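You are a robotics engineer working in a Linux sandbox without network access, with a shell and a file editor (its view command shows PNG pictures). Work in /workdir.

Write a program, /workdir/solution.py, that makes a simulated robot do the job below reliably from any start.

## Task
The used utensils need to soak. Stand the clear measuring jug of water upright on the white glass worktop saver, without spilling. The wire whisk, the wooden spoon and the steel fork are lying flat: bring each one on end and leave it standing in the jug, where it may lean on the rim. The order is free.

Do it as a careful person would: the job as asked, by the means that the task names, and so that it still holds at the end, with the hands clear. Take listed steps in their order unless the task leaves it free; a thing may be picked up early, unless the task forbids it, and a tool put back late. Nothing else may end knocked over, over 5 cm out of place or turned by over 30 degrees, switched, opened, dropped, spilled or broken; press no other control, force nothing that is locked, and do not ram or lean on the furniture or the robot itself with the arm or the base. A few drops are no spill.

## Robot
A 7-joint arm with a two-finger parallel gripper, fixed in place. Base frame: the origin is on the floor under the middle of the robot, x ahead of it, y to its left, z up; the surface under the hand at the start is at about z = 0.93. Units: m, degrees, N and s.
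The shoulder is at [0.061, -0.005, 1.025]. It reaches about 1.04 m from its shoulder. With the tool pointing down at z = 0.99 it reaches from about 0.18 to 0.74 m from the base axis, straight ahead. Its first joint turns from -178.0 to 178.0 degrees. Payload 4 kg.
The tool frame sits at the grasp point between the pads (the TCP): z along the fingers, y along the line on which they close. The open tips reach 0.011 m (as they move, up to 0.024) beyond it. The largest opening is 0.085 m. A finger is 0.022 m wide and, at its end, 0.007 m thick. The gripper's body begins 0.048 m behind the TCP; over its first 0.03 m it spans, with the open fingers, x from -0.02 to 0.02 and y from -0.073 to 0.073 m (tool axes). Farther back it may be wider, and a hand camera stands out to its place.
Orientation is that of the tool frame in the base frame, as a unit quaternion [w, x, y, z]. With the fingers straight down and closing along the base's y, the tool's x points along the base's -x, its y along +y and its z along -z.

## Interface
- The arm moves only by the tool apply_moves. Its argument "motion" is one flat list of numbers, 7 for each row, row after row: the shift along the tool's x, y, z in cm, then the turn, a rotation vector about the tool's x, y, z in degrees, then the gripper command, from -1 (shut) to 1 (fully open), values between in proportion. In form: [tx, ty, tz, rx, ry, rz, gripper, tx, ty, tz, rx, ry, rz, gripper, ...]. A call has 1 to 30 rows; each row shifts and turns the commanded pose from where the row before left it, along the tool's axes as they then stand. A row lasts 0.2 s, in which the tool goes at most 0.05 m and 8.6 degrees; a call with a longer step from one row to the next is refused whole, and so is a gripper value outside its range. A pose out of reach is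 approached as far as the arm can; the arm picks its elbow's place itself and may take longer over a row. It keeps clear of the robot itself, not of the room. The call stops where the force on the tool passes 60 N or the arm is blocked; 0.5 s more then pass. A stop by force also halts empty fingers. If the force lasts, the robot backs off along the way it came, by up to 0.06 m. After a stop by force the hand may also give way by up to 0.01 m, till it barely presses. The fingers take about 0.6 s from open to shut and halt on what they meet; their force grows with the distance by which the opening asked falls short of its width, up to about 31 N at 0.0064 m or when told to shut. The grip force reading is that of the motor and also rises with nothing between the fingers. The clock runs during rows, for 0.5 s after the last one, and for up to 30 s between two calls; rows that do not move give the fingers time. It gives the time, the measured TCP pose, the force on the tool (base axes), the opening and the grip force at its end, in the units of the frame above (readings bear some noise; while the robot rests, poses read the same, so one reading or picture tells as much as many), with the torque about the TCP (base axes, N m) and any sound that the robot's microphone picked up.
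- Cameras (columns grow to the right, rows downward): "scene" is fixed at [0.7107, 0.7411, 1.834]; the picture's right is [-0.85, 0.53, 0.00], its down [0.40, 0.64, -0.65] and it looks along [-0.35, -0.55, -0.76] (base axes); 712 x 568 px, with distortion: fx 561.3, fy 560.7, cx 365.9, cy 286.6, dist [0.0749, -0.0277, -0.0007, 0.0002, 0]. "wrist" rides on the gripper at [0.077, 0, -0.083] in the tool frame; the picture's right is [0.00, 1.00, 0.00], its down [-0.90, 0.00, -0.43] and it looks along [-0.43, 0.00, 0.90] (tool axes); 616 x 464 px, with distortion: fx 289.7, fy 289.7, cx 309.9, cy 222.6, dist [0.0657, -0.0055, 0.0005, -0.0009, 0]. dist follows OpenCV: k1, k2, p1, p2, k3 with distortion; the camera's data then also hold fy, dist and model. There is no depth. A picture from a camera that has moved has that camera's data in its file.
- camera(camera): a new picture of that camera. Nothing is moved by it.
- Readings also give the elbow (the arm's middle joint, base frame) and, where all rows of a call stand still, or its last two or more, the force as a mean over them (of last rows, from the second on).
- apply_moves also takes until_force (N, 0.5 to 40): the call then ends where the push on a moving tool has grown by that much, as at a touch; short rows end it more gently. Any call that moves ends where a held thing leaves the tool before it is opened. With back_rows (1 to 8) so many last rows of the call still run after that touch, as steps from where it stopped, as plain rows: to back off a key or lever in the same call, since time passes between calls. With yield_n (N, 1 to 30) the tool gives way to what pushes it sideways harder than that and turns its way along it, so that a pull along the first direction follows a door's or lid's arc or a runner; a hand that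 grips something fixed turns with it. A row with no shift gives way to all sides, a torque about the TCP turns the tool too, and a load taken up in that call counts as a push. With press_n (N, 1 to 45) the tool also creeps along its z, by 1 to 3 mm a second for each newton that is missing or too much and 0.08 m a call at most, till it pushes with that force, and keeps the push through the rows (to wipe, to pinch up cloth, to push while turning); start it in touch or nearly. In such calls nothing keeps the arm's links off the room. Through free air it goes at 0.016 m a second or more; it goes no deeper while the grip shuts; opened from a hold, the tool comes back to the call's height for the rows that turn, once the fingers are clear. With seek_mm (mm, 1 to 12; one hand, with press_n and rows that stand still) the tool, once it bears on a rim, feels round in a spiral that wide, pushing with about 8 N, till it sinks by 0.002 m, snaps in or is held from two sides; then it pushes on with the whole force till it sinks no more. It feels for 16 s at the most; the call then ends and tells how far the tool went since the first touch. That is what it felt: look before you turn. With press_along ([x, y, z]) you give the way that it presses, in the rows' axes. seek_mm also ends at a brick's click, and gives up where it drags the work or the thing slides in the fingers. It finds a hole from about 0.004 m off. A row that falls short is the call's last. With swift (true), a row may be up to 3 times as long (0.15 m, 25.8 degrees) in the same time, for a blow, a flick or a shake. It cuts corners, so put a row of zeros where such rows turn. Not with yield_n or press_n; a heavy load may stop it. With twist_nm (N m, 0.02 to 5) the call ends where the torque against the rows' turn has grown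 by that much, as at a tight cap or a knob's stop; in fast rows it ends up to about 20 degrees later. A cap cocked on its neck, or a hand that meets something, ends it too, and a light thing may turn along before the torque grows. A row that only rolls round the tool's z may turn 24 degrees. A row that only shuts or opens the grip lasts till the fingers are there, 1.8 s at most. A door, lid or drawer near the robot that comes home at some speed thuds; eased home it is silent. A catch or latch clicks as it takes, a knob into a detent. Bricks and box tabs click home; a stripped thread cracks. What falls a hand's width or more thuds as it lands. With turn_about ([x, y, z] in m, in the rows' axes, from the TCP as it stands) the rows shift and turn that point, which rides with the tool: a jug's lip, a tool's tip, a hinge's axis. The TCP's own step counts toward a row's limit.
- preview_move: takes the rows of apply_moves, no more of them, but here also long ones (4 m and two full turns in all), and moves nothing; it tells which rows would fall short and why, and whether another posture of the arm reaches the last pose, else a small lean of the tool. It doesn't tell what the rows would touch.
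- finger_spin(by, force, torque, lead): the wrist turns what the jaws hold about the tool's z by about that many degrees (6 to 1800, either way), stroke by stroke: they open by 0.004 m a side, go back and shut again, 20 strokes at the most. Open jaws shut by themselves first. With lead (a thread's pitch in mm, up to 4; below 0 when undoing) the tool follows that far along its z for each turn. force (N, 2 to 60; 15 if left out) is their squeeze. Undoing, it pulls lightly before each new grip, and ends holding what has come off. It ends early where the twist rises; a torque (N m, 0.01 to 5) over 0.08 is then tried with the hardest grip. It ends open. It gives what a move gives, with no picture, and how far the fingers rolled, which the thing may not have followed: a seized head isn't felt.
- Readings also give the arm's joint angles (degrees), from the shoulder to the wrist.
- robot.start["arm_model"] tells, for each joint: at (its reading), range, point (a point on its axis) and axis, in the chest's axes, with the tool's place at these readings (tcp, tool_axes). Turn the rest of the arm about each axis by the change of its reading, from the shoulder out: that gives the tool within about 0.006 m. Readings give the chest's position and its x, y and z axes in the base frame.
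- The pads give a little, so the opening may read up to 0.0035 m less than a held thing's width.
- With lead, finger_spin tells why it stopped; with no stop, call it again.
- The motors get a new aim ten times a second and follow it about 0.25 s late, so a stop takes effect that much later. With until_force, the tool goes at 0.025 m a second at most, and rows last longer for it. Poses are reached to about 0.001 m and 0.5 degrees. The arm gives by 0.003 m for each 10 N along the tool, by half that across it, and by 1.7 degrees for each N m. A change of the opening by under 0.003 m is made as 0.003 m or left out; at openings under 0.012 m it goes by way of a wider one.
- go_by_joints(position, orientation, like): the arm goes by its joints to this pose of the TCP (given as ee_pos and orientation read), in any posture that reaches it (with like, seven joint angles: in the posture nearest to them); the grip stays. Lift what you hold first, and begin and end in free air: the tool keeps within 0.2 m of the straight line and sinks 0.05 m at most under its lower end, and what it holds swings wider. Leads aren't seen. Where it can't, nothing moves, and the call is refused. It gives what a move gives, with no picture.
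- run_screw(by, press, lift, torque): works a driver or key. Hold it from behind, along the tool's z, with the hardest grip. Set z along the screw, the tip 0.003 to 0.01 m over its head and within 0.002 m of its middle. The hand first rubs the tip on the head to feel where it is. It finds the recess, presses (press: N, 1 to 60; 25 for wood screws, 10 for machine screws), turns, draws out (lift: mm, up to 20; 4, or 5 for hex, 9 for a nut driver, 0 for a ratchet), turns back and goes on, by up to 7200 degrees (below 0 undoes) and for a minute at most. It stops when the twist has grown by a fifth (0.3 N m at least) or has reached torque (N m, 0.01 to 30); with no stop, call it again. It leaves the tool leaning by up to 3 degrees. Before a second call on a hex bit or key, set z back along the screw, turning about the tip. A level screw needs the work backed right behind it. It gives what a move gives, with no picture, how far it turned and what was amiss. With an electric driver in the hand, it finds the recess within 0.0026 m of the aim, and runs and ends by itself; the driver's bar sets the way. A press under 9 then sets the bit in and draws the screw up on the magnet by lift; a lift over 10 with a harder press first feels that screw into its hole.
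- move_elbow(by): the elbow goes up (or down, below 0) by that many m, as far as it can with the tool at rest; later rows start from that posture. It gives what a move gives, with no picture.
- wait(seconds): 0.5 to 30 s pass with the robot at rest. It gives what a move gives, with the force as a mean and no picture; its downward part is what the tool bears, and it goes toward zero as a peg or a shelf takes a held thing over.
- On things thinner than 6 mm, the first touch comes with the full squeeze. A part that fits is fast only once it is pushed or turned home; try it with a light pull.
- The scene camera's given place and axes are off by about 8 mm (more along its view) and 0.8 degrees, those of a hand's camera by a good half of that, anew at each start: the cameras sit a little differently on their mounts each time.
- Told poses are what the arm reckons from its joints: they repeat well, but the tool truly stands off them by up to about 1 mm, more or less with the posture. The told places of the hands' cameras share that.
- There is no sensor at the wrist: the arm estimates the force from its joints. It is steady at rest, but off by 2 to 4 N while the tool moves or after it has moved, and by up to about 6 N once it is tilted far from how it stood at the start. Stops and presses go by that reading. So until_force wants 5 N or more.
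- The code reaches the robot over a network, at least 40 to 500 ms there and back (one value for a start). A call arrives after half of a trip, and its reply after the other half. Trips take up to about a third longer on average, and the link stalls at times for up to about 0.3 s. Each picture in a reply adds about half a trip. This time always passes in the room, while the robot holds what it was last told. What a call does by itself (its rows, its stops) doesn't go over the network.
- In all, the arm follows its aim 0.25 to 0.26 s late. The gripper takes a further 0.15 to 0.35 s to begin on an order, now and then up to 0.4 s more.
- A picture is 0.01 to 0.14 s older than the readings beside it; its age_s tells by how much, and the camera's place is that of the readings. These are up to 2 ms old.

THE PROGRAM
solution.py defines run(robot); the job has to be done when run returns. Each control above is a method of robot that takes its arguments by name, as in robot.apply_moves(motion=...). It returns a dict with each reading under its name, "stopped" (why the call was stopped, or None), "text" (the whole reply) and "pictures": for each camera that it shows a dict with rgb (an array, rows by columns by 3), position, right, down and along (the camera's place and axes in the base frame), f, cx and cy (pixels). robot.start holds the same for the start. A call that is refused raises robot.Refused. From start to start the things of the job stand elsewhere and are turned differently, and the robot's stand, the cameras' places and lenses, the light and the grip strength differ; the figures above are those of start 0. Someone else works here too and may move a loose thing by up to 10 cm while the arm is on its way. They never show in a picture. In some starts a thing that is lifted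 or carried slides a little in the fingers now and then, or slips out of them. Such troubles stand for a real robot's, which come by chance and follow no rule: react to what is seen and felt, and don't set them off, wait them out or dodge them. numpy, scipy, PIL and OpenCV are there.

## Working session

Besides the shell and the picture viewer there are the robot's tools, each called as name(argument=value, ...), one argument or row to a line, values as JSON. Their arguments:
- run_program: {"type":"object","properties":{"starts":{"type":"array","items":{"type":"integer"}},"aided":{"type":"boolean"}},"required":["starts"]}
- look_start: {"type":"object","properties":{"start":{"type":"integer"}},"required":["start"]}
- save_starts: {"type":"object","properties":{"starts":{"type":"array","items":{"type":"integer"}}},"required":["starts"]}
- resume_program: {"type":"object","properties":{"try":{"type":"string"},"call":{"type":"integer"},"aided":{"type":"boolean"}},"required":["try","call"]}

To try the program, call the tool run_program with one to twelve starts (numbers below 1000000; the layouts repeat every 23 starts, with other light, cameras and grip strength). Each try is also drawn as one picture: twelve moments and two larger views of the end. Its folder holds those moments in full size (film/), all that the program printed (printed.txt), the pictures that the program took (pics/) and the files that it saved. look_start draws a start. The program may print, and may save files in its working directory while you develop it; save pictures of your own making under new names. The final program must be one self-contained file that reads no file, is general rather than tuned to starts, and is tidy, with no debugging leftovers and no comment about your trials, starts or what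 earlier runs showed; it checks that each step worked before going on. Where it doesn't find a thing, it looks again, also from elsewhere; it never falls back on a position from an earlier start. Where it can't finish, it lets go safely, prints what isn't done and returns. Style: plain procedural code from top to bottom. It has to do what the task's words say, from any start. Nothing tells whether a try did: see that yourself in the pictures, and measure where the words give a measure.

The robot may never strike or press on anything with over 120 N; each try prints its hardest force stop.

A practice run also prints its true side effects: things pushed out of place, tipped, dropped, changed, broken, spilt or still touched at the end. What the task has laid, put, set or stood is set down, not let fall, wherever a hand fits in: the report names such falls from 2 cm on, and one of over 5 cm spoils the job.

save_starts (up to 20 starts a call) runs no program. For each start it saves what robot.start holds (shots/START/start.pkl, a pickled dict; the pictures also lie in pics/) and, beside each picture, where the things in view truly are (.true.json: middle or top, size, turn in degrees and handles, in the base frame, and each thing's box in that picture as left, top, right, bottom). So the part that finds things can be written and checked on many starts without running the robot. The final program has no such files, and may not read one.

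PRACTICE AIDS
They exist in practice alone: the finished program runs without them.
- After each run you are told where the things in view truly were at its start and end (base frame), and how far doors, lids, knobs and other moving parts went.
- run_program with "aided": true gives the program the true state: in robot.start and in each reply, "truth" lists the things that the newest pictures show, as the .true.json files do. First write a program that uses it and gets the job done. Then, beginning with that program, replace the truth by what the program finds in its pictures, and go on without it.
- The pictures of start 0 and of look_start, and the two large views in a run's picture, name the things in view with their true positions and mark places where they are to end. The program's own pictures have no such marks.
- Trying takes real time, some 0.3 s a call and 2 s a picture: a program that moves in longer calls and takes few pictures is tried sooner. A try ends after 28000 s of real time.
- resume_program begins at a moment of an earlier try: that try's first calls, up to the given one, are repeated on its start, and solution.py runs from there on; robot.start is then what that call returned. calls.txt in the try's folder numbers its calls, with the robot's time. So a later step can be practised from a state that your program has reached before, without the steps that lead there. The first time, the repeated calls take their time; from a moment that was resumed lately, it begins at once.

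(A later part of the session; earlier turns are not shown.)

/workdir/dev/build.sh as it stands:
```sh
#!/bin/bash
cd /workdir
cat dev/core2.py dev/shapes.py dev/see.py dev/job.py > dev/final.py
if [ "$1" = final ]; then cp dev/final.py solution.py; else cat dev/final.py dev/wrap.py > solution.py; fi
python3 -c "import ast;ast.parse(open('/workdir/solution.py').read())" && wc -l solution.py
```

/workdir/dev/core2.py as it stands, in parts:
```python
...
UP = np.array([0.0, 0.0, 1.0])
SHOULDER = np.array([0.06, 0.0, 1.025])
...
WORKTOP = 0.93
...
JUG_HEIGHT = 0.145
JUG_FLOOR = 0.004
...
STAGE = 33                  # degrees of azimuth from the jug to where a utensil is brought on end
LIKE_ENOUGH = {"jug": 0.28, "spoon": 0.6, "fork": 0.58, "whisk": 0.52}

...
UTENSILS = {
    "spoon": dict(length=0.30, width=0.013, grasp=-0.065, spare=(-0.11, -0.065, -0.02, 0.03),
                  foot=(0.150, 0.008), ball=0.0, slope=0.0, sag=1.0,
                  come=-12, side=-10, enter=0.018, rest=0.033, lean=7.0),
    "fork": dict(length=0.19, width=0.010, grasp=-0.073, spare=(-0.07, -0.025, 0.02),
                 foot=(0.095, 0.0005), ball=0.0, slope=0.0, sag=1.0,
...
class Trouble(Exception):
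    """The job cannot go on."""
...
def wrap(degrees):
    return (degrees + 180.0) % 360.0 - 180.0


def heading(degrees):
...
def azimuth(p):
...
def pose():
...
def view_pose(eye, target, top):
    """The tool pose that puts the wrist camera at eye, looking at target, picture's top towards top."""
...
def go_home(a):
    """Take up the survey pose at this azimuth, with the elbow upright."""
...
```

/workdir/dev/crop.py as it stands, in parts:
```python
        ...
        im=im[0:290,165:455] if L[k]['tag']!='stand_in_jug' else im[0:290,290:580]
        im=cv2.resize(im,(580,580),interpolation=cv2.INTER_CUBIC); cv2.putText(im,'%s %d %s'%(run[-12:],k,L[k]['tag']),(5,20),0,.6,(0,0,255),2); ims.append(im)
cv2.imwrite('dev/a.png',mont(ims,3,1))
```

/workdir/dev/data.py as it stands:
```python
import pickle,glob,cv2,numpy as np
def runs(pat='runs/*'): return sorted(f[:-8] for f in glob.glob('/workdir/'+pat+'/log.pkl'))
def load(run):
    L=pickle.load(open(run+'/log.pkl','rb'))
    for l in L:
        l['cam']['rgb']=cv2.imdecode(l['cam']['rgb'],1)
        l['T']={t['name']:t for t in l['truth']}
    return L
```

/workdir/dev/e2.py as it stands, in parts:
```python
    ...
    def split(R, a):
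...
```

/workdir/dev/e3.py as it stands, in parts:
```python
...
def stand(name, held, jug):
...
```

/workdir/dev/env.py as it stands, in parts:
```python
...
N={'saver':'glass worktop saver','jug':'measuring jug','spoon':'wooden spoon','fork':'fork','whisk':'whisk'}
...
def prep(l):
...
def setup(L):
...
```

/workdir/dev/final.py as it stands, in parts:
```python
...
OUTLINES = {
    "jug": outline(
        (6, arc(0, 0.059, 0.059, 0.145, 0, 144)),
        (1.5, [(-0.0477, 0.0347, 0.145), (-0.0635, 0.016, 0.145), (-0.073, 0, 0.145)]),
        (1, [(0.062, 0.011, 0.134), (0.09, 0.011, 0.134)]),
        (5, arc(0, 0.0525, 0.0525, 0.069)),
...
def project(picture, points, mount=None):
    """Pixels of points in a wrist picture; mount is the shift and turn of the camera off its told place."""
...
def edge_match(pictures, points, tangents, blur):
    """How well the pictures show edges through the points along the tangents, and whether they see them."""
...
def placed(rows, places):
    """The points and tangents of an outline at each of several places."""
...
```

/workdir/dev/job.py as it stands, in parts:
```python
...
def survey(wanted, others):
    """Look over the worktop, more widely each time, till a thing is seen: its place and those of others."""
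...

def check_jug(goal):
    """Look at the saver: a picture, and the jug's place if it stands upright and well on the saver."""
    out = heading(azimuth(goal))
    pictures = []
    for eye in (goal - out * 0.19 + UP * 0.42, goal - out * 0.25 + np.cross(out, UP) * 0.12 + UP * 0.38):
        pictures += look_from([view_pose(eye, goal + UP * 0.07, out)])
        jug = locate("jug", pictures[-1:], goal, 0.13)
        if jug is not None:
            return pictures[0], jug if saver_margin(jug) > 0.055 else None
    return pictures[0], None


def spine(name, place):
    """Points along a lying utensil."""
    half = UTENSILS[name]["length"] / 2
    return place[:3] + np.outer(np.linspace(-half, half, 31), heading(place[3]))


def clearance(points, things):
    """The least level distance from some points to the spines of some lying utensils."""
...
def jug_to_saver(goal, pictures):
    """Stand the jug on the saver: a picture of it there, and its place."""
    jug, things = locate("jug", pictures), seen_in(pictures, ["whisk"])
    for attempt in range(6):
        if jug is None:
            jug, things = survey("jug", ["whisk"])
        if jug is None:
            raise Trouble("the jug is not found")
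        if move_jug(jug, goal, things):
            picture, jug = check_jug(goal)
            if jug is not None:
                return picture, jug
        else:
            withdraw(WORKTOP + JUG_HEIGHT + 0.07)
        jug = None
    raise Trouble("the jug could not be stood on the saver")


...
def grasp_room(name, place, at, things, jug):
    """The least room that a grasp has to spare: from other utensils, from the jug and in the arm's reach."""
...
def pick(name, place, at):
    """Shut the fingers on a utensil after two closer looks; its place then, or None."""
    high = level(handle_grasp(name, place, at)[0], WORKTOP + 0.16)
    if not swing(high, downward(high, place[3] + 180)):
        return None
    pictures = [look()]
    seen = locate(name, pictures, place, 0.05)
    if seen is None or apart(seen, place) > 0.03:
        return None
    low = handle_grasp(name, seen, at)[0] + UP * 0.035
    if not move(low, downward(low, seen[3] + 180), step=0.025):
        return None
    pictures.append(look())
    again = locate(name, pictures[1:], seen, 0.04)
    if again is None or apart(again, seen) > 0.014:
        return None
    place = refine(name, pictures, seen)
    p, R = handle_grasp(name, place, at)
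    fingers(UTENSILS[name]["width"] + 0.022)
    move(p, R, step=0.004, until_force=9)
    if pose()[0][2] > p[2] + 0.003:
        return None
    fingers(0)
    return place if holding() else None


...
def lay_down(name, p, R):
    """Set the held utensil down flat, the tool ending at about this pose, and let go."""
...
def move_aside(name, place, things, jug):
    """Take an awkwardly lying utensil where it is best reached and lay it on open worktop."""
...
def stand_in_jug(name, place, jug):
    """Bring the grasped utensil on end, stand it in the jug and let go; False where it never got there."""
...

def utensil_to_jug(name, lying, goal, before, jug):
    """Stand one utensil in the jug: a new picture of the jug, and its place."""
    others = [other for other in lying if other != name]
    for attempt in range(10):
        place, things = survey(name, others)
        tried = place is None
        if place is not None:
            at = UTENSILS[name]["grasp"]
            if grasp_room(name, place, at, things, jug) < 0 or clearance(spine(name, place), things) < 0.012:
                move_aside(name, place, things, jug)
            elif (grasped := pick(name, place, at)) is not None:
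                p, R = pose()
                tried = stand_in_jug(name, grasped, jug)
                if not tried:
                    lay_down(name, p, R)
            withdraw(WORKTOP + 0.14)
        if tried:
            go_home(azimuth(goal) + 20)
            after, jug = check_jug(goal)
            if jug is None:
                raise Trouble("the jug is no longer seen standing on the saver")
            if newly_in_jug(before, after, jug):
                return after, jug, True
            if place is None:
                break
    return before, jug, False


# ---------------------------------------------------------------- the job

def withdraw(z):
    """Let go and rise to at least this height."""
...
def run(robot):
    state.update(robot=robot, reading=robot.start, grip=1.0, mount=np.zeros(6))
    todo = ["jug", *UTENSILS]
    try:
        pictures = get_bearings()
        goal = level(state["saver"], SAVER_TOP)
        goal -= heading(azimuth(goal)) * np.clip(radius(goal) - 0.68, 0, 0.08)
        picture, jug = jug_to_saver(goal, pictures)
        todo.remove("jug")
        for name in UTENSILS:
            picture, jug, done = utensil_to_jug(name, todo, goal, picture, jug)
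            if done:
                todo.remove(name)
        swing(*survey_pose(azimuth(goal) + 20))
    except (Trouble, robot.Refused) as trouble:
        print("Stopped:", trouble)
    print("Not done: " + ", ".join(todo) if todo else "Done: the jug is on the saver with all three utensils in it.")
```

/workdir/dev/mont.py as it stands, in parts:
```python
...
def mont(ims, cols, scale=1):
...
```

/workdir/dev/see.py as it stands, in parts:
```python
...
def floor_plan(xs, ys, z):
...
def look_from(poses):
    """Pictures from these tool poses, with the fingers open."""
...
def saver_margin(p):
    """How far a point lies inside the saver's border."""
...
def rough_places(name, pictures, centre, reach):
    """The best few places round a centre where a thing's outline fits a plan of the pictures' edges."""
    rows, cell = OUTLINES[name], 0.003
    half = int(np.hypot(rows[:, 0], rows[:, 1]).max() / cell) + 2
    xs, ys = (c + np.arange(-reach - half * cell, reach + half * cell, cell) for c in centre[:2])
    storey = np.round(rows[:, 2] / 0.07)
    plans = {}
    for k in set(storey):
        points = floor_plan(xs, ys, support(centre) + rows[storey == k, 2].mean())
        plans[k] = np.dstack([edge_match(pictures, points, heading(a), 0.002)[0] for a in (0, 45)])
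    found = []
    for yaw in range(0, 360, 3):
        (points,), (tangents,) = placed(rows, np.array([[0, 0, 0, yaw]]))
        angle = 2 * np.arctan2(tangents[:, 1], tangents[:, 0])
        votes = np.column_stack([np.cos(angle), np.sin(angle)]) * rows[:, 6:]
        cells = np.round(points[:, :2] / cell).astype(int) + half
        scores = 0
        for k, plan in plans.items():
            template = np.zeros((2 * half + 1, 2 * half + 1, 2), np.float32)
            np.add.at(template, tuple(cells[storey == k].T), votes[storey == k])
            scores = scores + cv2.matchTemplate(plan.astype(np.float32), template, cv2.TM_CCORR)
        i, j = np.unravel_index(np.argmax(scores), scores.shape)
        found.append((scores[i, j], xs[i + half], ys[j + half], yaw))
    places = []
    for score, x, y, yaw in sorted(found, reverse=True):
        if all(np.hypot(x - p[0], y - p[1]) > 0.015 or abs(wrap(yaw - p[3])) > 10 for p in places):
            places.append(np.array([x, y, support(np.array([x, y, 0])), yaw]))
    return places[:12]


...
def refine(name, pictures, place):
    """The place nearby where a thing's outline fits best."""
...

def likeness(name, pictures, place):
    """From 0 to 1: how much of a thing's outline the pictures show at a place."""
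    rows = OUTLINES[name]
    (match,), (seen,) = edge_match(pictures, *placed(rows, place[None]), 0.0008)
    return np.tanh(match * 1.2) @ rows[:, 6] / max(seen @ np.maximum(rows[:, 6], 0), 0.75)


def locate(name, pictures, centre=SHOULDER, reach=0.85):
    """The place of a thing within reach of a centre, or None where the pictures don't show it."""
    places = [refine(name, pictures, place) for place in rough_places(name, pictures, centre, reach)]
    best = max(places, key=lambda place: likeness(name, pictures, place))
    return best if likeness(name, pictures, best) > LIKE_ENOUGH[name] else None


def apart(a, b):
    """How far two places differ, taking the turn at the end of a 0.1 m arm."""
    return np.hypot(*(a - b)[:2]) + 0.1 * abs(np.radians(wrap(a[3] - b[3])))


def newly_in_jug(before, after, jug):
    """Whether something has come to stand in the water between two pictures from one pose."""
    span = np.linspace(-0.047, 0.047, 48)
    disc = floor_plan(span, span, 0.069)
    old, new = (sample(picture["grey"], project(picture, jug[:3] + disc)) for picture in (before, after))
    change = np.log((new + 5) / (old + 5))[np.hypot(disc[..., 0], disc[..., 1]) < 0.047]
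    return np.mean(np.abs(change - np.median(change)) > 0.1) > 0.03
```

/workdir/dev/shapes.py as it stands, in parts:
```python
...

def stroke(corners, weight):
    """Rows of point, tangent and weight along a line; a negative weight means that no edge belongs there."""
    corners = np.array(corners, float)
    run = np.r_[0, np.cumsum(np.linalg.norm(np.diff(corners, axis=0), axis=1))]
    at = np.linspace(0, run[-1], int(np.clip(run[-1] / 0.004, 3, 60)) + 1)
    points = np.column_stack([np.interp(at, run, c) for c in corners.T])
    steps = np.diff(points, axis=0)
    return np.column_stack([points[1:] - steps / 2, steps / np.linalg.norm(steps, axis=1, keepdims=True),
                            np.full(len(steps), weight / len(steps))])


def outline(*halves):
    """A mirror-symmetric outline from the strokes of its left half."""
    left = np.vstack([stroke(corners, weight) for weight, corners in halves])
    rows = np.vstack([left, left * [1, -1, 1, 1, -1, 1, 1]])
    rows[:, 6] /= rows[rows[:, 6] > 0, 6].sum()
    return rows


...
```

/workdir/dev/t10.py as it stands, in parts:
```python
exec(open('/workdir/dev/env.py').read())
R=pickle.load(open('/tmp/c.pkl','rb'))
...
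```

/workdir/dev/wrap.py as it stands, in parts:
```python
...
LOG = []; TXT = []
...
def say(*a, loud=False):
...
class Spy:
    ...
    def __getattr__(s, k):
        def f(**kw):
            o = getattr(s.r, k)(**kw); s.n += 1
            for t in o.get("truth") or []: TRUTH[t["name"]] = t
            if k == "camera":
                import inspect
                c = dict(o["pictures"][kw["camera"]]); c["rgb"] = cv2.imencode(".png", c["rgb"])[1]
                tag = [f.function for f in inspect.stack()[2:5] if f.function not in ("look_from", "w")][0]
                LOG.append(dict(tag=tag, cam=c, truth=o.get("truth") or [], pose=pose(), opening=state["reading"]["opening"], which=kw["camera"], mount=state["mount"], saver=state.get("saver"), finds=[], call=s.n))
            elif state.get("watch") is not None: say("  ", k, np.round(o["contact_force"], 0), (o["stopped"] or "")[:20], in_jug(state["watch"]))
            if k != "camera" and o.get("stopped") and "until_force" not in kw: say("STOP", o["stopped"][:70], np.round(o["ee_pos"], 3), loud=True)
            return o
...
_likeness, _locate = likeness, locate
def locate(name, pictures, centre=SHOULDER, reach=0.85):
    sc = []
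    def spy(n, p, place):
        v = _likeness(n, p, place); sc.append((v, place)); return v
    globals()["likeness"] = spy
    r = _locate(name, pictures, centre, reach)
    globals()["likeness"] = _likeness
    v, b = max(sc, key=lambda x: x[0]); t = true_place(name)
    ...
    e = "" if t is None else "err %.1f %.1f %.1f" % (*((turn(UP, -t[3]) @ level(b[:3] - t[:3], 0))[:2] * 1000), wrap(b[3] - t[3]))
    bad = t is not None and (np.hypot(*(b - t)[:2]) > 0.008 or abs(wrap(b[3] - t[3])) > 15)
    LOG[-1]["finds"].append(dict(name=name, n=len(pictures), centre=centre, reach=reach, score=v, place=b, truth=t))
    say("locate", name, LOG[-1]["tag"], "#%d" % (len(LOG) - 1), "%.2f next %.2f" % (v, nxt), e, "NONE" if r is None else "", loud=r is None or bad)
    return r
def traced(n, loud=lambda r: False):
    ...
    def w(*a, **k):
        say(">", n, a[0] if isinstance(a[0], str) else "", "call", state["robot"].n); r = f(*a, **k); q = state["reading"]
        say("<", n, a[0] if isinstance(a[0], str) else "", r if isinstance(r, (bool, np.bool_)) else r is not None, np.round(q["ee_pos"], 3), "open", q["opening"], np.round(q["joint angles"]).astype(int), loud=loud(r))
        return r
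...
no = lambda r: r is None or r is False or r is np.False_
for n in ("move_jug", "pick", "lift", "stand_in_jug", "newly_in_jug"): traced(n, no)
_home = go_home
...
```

```bash
cd /workdir; grep -n -E "whisk" runs/018_start3/trace.txt | cut -c1-150 | sed -n 5,60p; cat > dev/ov.py <<'E'
exec(open('/workdir/dev/env.py').read())
ims=[]
for spec in sys.argv[1:]:
    run,ks=spec.split(':'); L=load(run); setup(L)
    for k in map(int,ks.split(',')):
        l=L[k]; p=l['cam']; im=p['rgb'][:,:,::-1].copy()
        for f in [f for j in range(k,min(k+6,len(L))) for f in L[j]['finds'] if j-f['n']<k]:
            w=OUTLINES[f['name']][:,6]
            for q in project(p,placed(OUTLINES[f['name']],f['place'][None])[0][0])[w>0][::2]: cv2.circle(im,tuple(q.round().astype(int)),0,(0,255,0),-1)
        cv2.putText(im,'%s %d %s'%(run[-11:],k,l['tag']),(5,20),0,.6,(0,255,255),2); ims.append(im)
cv2.imwrite('dev/a.png',mont(ims,3,1))
E
python3 dev/ov.py runs/018_start3:28,29,35,37,38,42
```

```text
70:296.5 locate whisk survey #27 0.66 next 0.61 err -4.2 -1.5 0.5 
71:296.5 > pick whisk call 146
72:305.8 locate whisk pick #28 0.70 next 0.37 err -1.3 -0.4 0.8 
73:308.9 locate whisk pick #29 0.46 next 0.40 err 39.8 -3.2 -0.4 NONE
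74:308.9 < pick whisk False [0.54  0.069 0.989] open 0.0847 [ 7 26 -1 83  0 71 -2]
75:320.2 locate whisk survey #31 0.68 next 0.59 err -4.9 -0.7 0.6 
76:320.2 > pick whisk call 162
77:329.6 locate whisk pick #32 0.71 next 0.46 err -0.1 -0.5 0.1 
78:332.8 locate whisk pick #33 0.77 next 0.44 err -0.3 -0.7 0.2 
79:339.3 < pick whisk True [0.615 0.11  0.955] open 0.0204 [10 39 -2 68  2 74 -8]
80:339.3 > stand_in_jug whisk call 171
85:355.1 < stand_in_jug whisk False [0.524 0.118 1.221] open 0.0 [ 15  28   3  37  -2 115 -44]
86:365.9 locate whisk survey #36 0.66 next 0.62 err -0.5 -4.6 1.7 
87:365.9 > move_aside whisk call 191
88:365.9 > pick whisk call 191
89:376.3 locate whisk pick #37 0.63 next 0.49 err -0.5 -2.8 0.9 
90:379.4 locate whisk pick #38 0.61 next 0.47 err -1.5 -2.9 0.5 
91:385.3 < pick whisk True [ 0.696 -0.068  0.962] open 0.0199 [ -4  50   7  43  -6  86 -44]
94:397.8 < move_aside whisk False [0.696 0.092 0.959] open 0.0415 [ 10  51   7  42  -6  87 -59]
95:410.5 locate whisk survey #40 0.78 next 0.61 err -3.8 -1.9 1.7 
96:410.5 > pick whisk call 216
97:420.5 locate whisk pick #41 0.74 next 0.40 err 1.6 -1.2 1.0 
98:423.5 locate whisk pick #42 0.79 next 0.47 err 0.7 -0.3 1.2 
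99:430.2 < pick whisk True [0.723 0.055 0.954] open 0.0204 [  6  56   4  33  -3  91 -57]
100:430.2 > stand_in_jug whisk call 225
104:432.6 < stand_in_jug whisk False [0.676 0.102 1.019] open 0.0 [ 11  47   4  40  -3  93 -61]
105:446.6 locate whisk survey #44 0.75 next 0.61 err -3.2 -3.6 -0.1 
106:446.6 > pick whisk call 238
107:456.4 locate whisk pick #45 0.74 next 0.44 err 0.1 -1.2 0.4 
108:459.3 locate whisk pick #46 0.77 next 0.44 err 0.4 -1.1 0.4 
109:465.2 < pick whisk True [0.7   0.074 0.955] open 0.0204 [  7  52   3  42  -3  86 -59]
110:465.2 > stand_in_jug whisk call 247
114:479.6 in hand whisk [-1.7 -0.9  5.7] call 256
119:495.5 lowered whisk True foot z 1.8  | sp r51 a-11 z2..300 L12 | fo r45 a121 z3..192 | wh r33 a58 z-6..283 L26
124:504.7 < stand_in_jug whisk True [0.525 0.119 1.219] open 0.0852 [ 11  28  -8  38   4 114 -47]
```

View /workdir/dev/a.png

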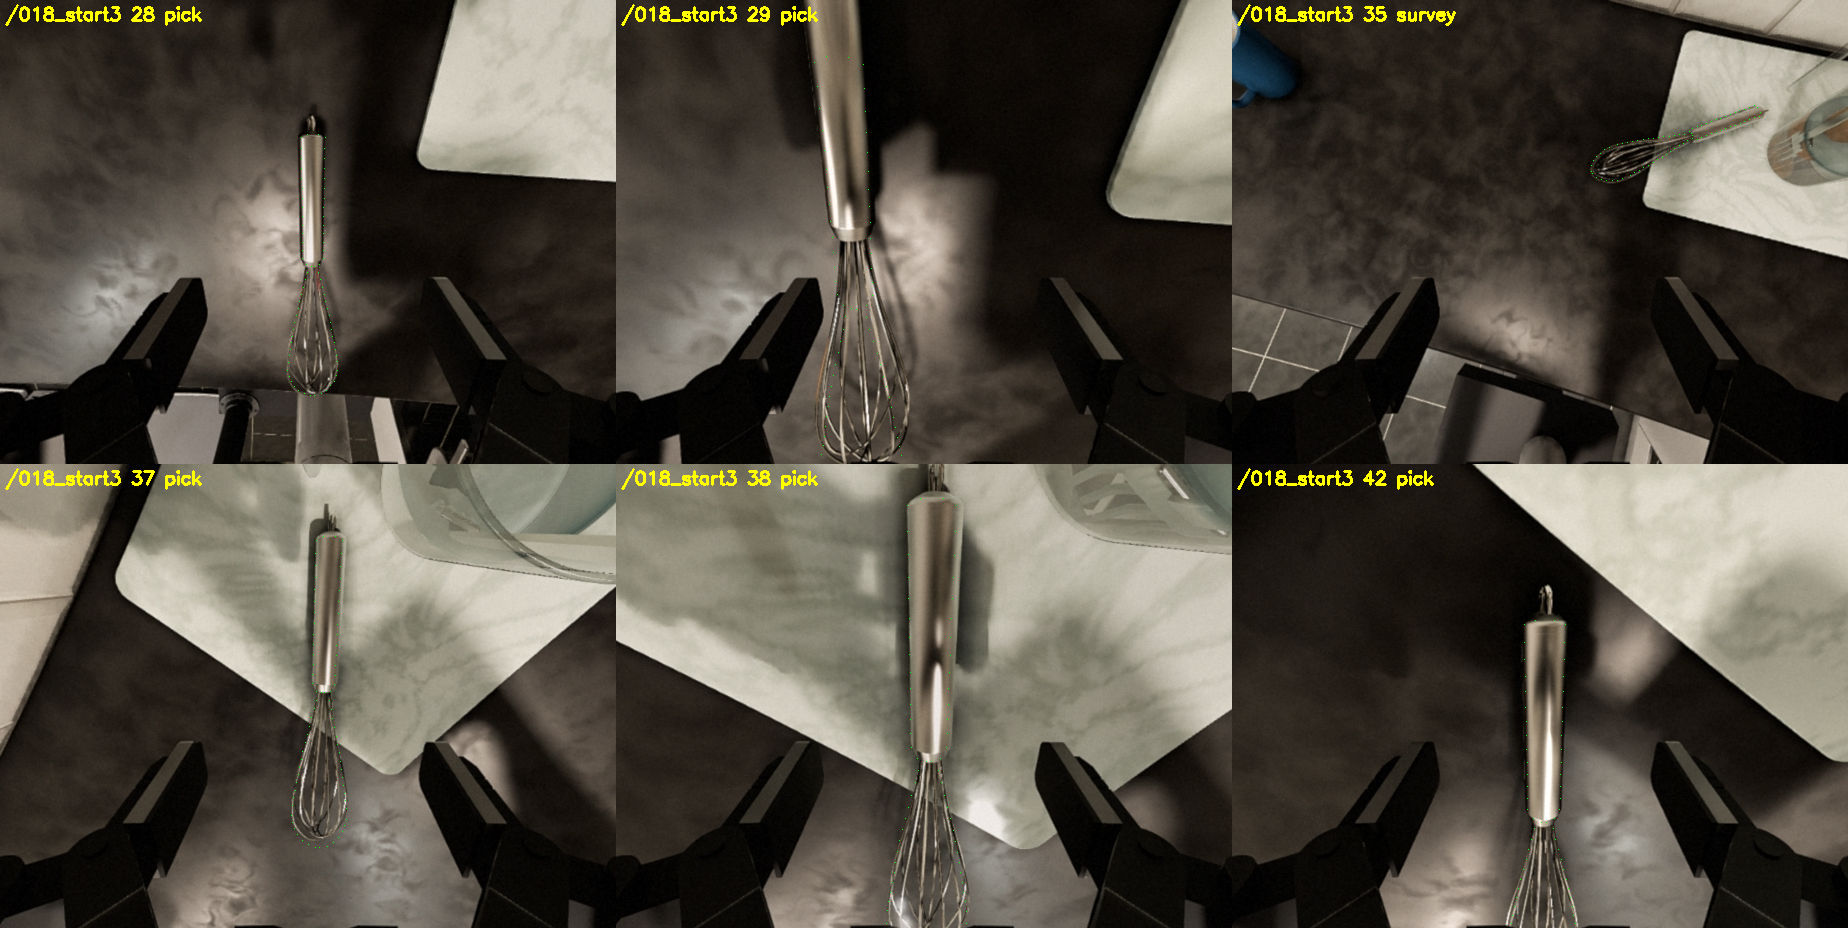

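```bash
cd /workdir; cat > dev/t11.py <<'E'
exec(open('/workdir/dev/env.py').read())
ims=[]
def change(a,b,jug,show):
    ring=np.array([heading(t)*r+UP*z for t in range(0,360,20) for r,z in((0.04,0.01),(0.065,0.2))])+jug[:3]
    mask=np.zeros(b['grey'].shape,np.uint8); cv2.fillConvexPoly(mask,cv2.convexHull(project(b,ring).astype(np.int32)),1)
    la,lb=[np.log(cv2.GaussianBlur(p['grey'],(0,0),0.8)+8) for p in (a,b)]
    k=np.ones((3,3),np.uint8)
    d=np.maximum(lb-cv2.dilate(la,k),cv2.erode(la,k)-lb)
    d2=lb-la; d2=np.abs(d2-cv2.medianBlur(np.clip(d2*100+128,0,255).astype(np.uint8),21)/100+1.28)
    m=mask>0
    if show: ims.append(np.dstack([np.clip(d*1000,0,255),np.clip(d2*1000,0,255),mask*80]).astype(np.uint8)[:290,165:455])
    return [int((d[m]>t).sum()) for t in (.04,.06,.1)],[int((d2[m]>t).sum()) for t in (.04,.06,.1)],int(m.sum())
for run in runs(sys.argv[1]):
    L=load(run); setup(L)
    K=[k for k,l in enumerate(L) if l['tag']=='check_jug']
    for a,b in zip(K,K[1:]):
        print(run[-11:],a,b,change(prep(L[a]),prep(L[b]),L[b]['finds'][0]['place'],True))
cv2.imwrite('dev/a.png',mont(ims,7,.9))
E
python3 dev/t11.py 'runs/01[78]*'
```

```text
/017_start3 9 15 ([4589, 3855, 2773], [3937, 3185, 2409], 14638)
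/017_start3 15 25 ([1593, 669, 345], [3616, 2642, 1728], 14602)
/017_start3 25 32 ([7958, 6325, 4965], [8134, 6752, 4980], 14690)
018_start10 9 15 ([7764, 5329, 3493], [6372, 4727, 2918], 14893)
018_start10 15 25 ([913, 582, 271], [2764, 1683, 929], 14745)
018_start10 25 31 ([6821, 5553, 4064], [9051, 7484, 5454], 14978)
/018_start3 9 15 ([4412, 3724, 2978], [4010, 2906, 1727], 14822)
/018_start3 15 25 ([1453, 891, 312], [3974, 2937, 1928], 14715)
/018_start3 25 48 ([8703, 5885, 3477], [6774, 5558, 4091], 14642)
/018_start5 9 15 ([3091, 2801, 2362], [3489, 2485, 1516], 13679)
/018_start5 15 25 ([1778, 1015, 327], [3961, 2705, 1374], 13584)
/018_start5 25 61 ([10243, 9312, 5282], [3896, 2780, 1654], 13493)
/018_start5 61 67 ([9182, 7786, 3400], [4224, 3186, 2093], 13596)
```

View /workdir/dev/a.png

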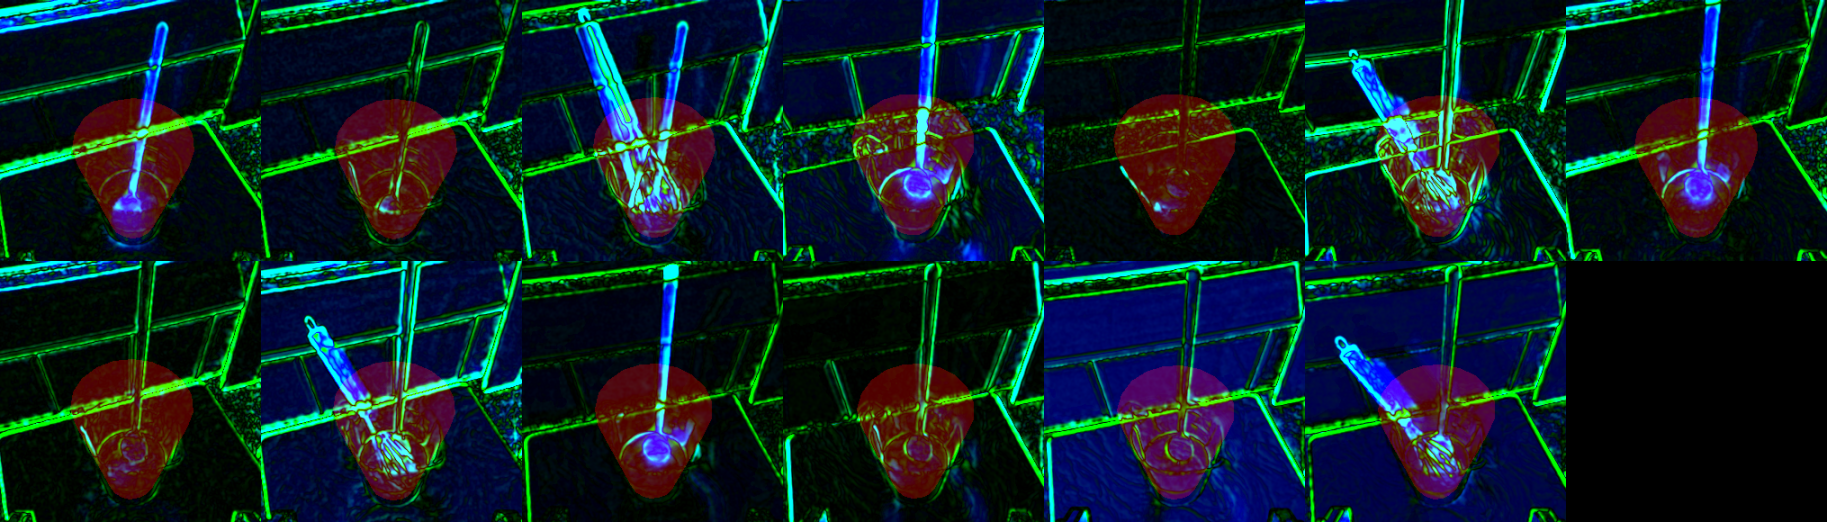

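```bash
cd /workdir; cat > dev/stand.py <<'E'
def standing_score(name, pictures, jug):
    """From 0 to 1: how well the best handle of this utensil's make, standing in the jug, fits the pictures."""
    u = UTENSILS[name]
    along = np.r_[np.linspace(*u["shank"], 24), u["length"] + np.linspace(0.012, 0.05, 8)][:, None]
    random = np.random.default_rng(0)
    lines = random.uniform(-0.056, 0.056, (12000, 2, 3)) * [[0.75, 0.75, 0], [1, 1, 0]] + [JUG_FLOOR * UP, JUG_HEIGHT * UP]
    for blur in (0.003, 0.0015, 0.0008, 0.0008):
        lines = lines[(np.hypot(lines[..., 0], lines[..., 1]) < [0.047, 0.06]).all(1)]
        axis = lines[:, 1:] - lines[:, :1]
        axis /= np.linalg.norm(axis, axis=2, keepdims=True)
        points = jug[:3] + lines[:, :1] + along * axis
        scores = 0
        for picture in pictures:
            across = np.cross(axis, points[:, 12:13] - picture["position"])
            across *= u["shank_width"] / 2 / np.linalg.norm(across, axis=2, keepdims=True)
            match = np.tanh(1.2 * np.array([edge_match([picture], points + side * across, axis, blur)[0] for side in (1, -1)])).min(0)
            scores = scores + (match[:, :24].mean(1) - 0.6 * np.maximum(match[:, 24:].mean(1), 0)) / len(pictures)
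        best = lines[np.argsort(-scores)[:60]]
        lines = np.repeat(best, 50, 0) + random.normal(0, blur, (3000, 2, 3)) * [1, 1, 0]
    return scores.max(), best[0]
E
cat > dev/t12.py <<'E'
exec(open('/workdir/dev/env.py').read()); exec(open('/workdir/dev/stand.py').read())
UTENSILS['spoon'].update(shank=(.10,.28),shank_width=.012); UTENSILS['fork'].update(shank=(.06,.18),shank_width=.007); UTENSILS['whisk'].update(shank=(.185,.27),shank_width=.018)
for run in runs(sys.argv[1]):
    L=load(run); setup(L)
    K=[k for k,l in enumerate(L) if l['tag']=='check_jug']
    for k in K:
        M=[j for j in range(k,len(L)) if L[j]['tag']=='stand_in_jug'][:1]
        jug=L[k]['finds'][0]['place']; o='%s %d %s'%(run[-11:],k,M); t0=time.time()
        for n in UTENSILS:
            isin=N[n] in L[k]['T'] and L[k]['T'][N[n]]['foot_top_z'][1]>1.05
            o+=' | %s %s'%(n,'IN ' if isin else '-- ')
            for S in ([k],M,[k]+M):
                if S: o+=' %.2f'%standing_score(n,[prep(L[j]) for j in S],jug)[0]
        print(o,'%.0fs'%(time.time()-t0))
E
python3 dev/t12.py 'runs/01[78]*'
```

```text
/017_start3 9 [14] | spoon --  0.42 0.20 0.08 | fork --  0.39 0.30 0.22 | whisk --  0.41 0.59 0.23 2s
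/017_start3 15 [24] | spoon IN  0.84 0.51 0.64 | fork --  0.81 0.72 0.48 | whisk --  0.83 0.71 0.36 2s
/017_start3 25 [30] | spoon IN  0.86 0.59 0.71 | fork IN  0.71 0.69 0.54 | whisk --  0.81 0.79 0.42 2s
/017_start3 32 [] | spoon IN  0.82 0.82 | fork IN  0.71 0.71 | whisk IN  0.84 0.84 1s
018_start10 9 [14] | spoon --  0.37 0.21 0.17 | fork --  0.54 0.38 0.21 | whisk --  0.37 0.58 0.16 2s
018_start10 15 [24] | spoon IN  0.84 0.57 0.65 | fork --  0.52 0.38 0.35 | whisk --  0.93 0.43 0.39 2s
018_start10 25 [30] | spoon IN  0.83 0.79 0.76 | fork IN  0.70 0.81 0.54 | whisk --  0.69 0.57 0.47 2s
018_start10 31 [] | spoon IN  0.84 0.84 | fork IN  0.89 0.89 | whisk IN  0.79 0.79 1s
/018_start3 9 [14] | spoon --  0.34 0.19 0.10 | fork --  0.45 0.28 0.24 | whisk --  0.45 0.57 0.24 2s
/018_start3 15 [24] | spoon IN  0.84 0.47 0.59 | fork --  0.70 0.58 0.43 | whisk --  0.65 0.55 0.40 2s
/018_start3 25 [34] | spoon IN  0.85 0.64 0.67 | fork IN  0.77 0.82 0.53 | whisk --  0.64 0.75 0.45 2s
/018_start3 48 [] | spoon IN  0.85 0.85 | fork IN  0.83 0.83 | whisk IN  0.87 0.87 1s
/018_start5 9 [14] | spoon --  0.61 0.24 0.17 | fork --  0.56 0.21 0.20 | whisk --  0.66 0.70 0.22 2s
/018_start5 15 [24] | spoon IN  0.84 0.51 0.61 | fork --  0.62 0.54 0.44 | whisk --  0.62 0.50 0.32 2s
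/018_start5 25 [66] | spoon IN  0.84 0.72 0.70 | fork IN  0.82 0.75 0.69 | whisk --  0.63 0.59 0.31 2s
/018_start5 61 [66] | spoon IN  0.85 0.72 0.70 | fork IN  0.83 0.75 0.63 | whisk --  0.65 0.59 0.32 2s
/018_start5 67 [] | spoon IN  0.85 0.85 | fork IN  0.82 0.82 | whisk IN  0.91 0.91 1s
```

```bash
cd /workdir; python3 - <<'E'
s=open('dev/shapes.py').read()
s=s.replace('''def outline(*halves):
    """A mirror-symmetric outline from the strokes of its left half."""
    left = np.vstack([stroke(corners, weight) for weight, corners in halves])
    rows = np.vstack([left, left * [1, -1, 1, 1, -1, 1, 1]])
''','''def outline(*halves):
    """A mirror-symmetric outline from the strokes of its left half, the main one (handle or rim) first."""
    left = np.vstack([stroke(corners, weight, k) for k, (weight, corners) in enumerate(halves)])
    rows = np.vstack([left, left * [1, -1, 1, 1, -1, 1, 1, 1]])
''').replace('''def stroke(corners, weight):
    """Rows of point, tangent and weight along a line; a negative weight means that no edge belongs there."""''','''def stroke(corners, weight, number):
    """Rows of point, tangent, weight and number along a line; a weight below 0 means that no edge belongs there."""''').replace('''                            np.full(len(steps), weight / len(steps))])''','''                            np.tile([weight / len(steps), number], (len(steps), 1))])''')
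open('dev/shapes.py','w').write(s)
s=open('dev/see.py').read()
s=s.replace("* rows[:, 6:]","* rows[:, 6:7]")
a=s.index('def likeness'); b=s.index('def apart')
s=s[:a]+'''def likeness(name, pictures, place):
    """Up to 1 where both the main stroke and the rest of a thing's outline show, and no edges run on beyond it."""
    rows = OUTLINES[name]
    match = np.tanh(1.2 * edge_match(pictures, *placed(rows, place[None]), 0.0008)[0][0])
    weight, main = rows[:, 6], rows[:, 7] == 0
    shown = [max(np.average(match[part], weights=weight[part]), 0) for part in (main, ~main & (weight > 0))]
    return np.sqrt(np.prod(shown)) + 1.5 * np.maximum(match, 0) @ np.minimum(weight, 0)


def locate(name, pictures, centre=SHOULDER, reach=0.8, leniency=0.0):
    """The place of a thing round a centre, or None where the pictures don't show it."""
    places = [refine(name, pictures, place) for place in rough_places(name, pictures, centre, reach)]
    scores = [likeness(name, pictures, place) for place in places]
    return places[np.argmax(scores)] if max(scores) > LIKE_ENOUGH[name] - leniency else None


'''+s[b:s.index('def newly_in_jug')].rstrip()+'\n'
s=s.replace('''    found = []
    for yaw in range(0, 360, 3):''','''    out_of_reach = np.hypot(*(floor_plan(xs, ys, 0) - SHOULDER)[half:-half, half:-half, :2].T).T > 0.79
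    found = []
    for yaw in range(0, 360, 3):''').replace('''        scores = 0
        for k, plan''','''        scores = -9.0 * out_of_reach
        for k, plan''')
open('dev/see.py','w').write(s)
s=open('dev/core2.py').read()
s=s.replace('{"jug": 0.28, "spoon": 0.6, "fork": 0.58, "whisk": 0.52}','{"jug": 0.25, "spoon": 0.68, "fork": 0.52, "whisk": 0.52}')
open('dev/core2.py','w').write(s)
s=open('dev/job.py').read()
a=s.index('def check_jug'); b=s.index('def spine')
s=s[:a]+'''def check_jug(goal):
    """Look at the saver from two sides: the pictures, and the jug's place if it stands well on the saver."""
    ways = [heading(azimuth(goal) + d) for d in (0, -42)]
    pictures = look_from(view_pose(goal - way * 0.28 + UP * 0.41, goal + UP * 0.07, way) for way in ways)
    jug = locate("jug", pictures, goal, 0.13)
    return pictures, jug if jug is not None and saver_margin(jug) > 0.055 else None


'''+s[b:]
s=s.replace('''    """Stand the jug on the saver: a picture of it there, and its place."""''','''    """Stand the jug on the saver; give its place there."""''')
s=s.replace('''            picture, jug = check_jug(goal)
            if jug is not None:
                return picture, jug''','''            jug = check_jug(goal)[1]
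            if jug is not None:
                return jug''')
s=s.replace("again = locate(name, pictures[1:], seen, 0.04)","again = locate(name, pictures[1:], seen, 0.04, leniency=0.25)")
a=s.index('def utensil_to_jug'); b=s.index('# ---------------------------------------------------------------- the job')
s=s[:a]+'''def utensil_to_jug(name, lying, goal, jug):
    """Stand one utensil in the jug: whether that worked, and the jug's place."""
    others = [other for other in lying if other != name]
    at = UTENSILS[name]["grasp"]
    for attempt in range(12):
        place, things = survey(name, others)
        if place is None:
            break
        stood = False
        if grasp_room(name, place, at, things, jug) < 0 or clearance(spine(name, place), things) < 0.012:
            move_aside(name, place, things, jug)
        elif (place := pick(name, place, at)) is not None:
            p, R = pose()
            stood = stand_in_jug(name, place, jug)
            if not stood:
                lay_down(name, p, R)
        withdraw(WORKTOP + 0.14)
        if stood:
            go_home(azimuth(goal) + 20)
            pictures, jug = check_jug(goal)
            if jug is None:
                raise Trouble("the jug is no longer seen standing on the saver")
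            if locate(name, pictures, goal, 0.4) is None:
                return True, jug
    return False, jug


'''+s[b:]
s=s.replace("picture, jug = jug_to_saver(goal, pictures)","jug = jug_to_saver(goal, pictures)").replace("picture, jug, done = utensil_to_jug(name, todo, goal, picture, jug)","done, jug = utensil_to_jug(name, todo, goal, jug)")
open('dev/job.py','w').write(s)
s=open('dev/wrap.py').read()
s=s.replace("def locate(name, pictures, centre=SHOULDER, reach=0.85):","def locate(name, pictures, centre=SHOULDER, reach=0.8, leniency=0):").replace("_locate(name, pictures, centre, reach)","_locate(name, pictures, centre, reach, leniency)").replace(', "newly_in_jug"','')
s=s.replace('loud=r is None or bad)','loud=(r is not None) if reach == 0.4 else (r is None or bad))')
s=s.replace("or abs(wrap(b[3] - t[3])) > 15)","or (abs(wrap(b[3] - t[3])) > 15 and LOG[-1]['tag'] in ('move_jug', 'pick', 'survey')))")
s=s.replace('''for n in ("move_jug", "pick", "lift", "stand_in_jug"): traced(n, no)''','''for n in ("move_jug", "pick", "stand_in_jug"): traced(n, no)
traced("lift")''')
s=s.replace('''say("STOP", o["stopped"][:70], np.round(o["ee_pos"], 3), loud=True)''','''say("STOP", o["stopped"][16:50], np.round(o["ee_pos"], 3), loud=True)''')
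s=s.replace('''"open", q["opening"], np.round(q["joint angles"]).astype(int), loud=loud(r))''','''"open", q["opening"], loud=loud(r)); say("    q", np.round(q["joint angles"]).astype(int))''')
open('dev/wrap.py','w').write(s)
E
dev/build.sh; cat > dev/t13.py <<'E'
exec(open('/workdir/dev/env.py').read())
R={}
for run in runs(sys.argv[1]):
    L=load(run); setup(L)
    for k,l in enumerate(L):
        for f in l['finds']:
            if f['truth'] is not None and np.hypot(*(f['place']-f['truth'])[:2])<0.008:
                tag=l['tag']+('-low' if f['reach']==.04 else '')
                R.setdefault((f['name'],tag),[]).append(likeness(f['name'],[prep(x) for x in L[k+1-f['n']:k+1]],f['place']))
for k in sorted(R): print(k,len(R[k]),np.sort(R[k])[:4],np.round(np.median(R[k]),2))
E
python3 dev/t13.py 'runs/01[78]*'
```

```text
938 solution.py
('fork', 'pick') 8 [0.75 0.76 0.76 0.76] 0.77
('fork', 'pick-low') 8 [0.68 0.68 0.69 0.7 ] 0.71
('fork', 'survey') 12 [0.71 0.71 0.73 0.74] 0.78
('jug', 'check_jug') 17 [0.38 0.46 0.47 0.48] 0.53
('jug', 'get_bearings') 4 [0.68 0.85 0.86 0.86] 0.85
('jug', 'move_jug') 4 [0.86 0.86 0.89 0.9 ] 0.87
('jug', 'move_jug-low') 4 [0.59 0.61 0.62 0.64] 0.62
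('jug', 'stand_in_jug') 14 [0.35 0.37 0.47 0.47] 0.51
('spoon', 'pick') 4 [0.9  0.91 0.92 0.92] 0.92
('spoon', 'pick-low') 4 [0.56 0.67 0.7  0.71] 0.68
('spoon', 'survey') 4 [0.97 0.99 0.99 0.99] 0.99
('whisk', 'get_bearings') 4 [0.77 0.79 0.79 0.82] 0.79
('whisk', 'pick') 8 [0.62 0.7  0.7  0.71] 0.72
('whisk', 'pick-low') 7 [0.5  0.51 0.53 0.55] 0.55
('whisk', 'survey') 24 [0.63 0.64 0.65 0.67] 0.72
```

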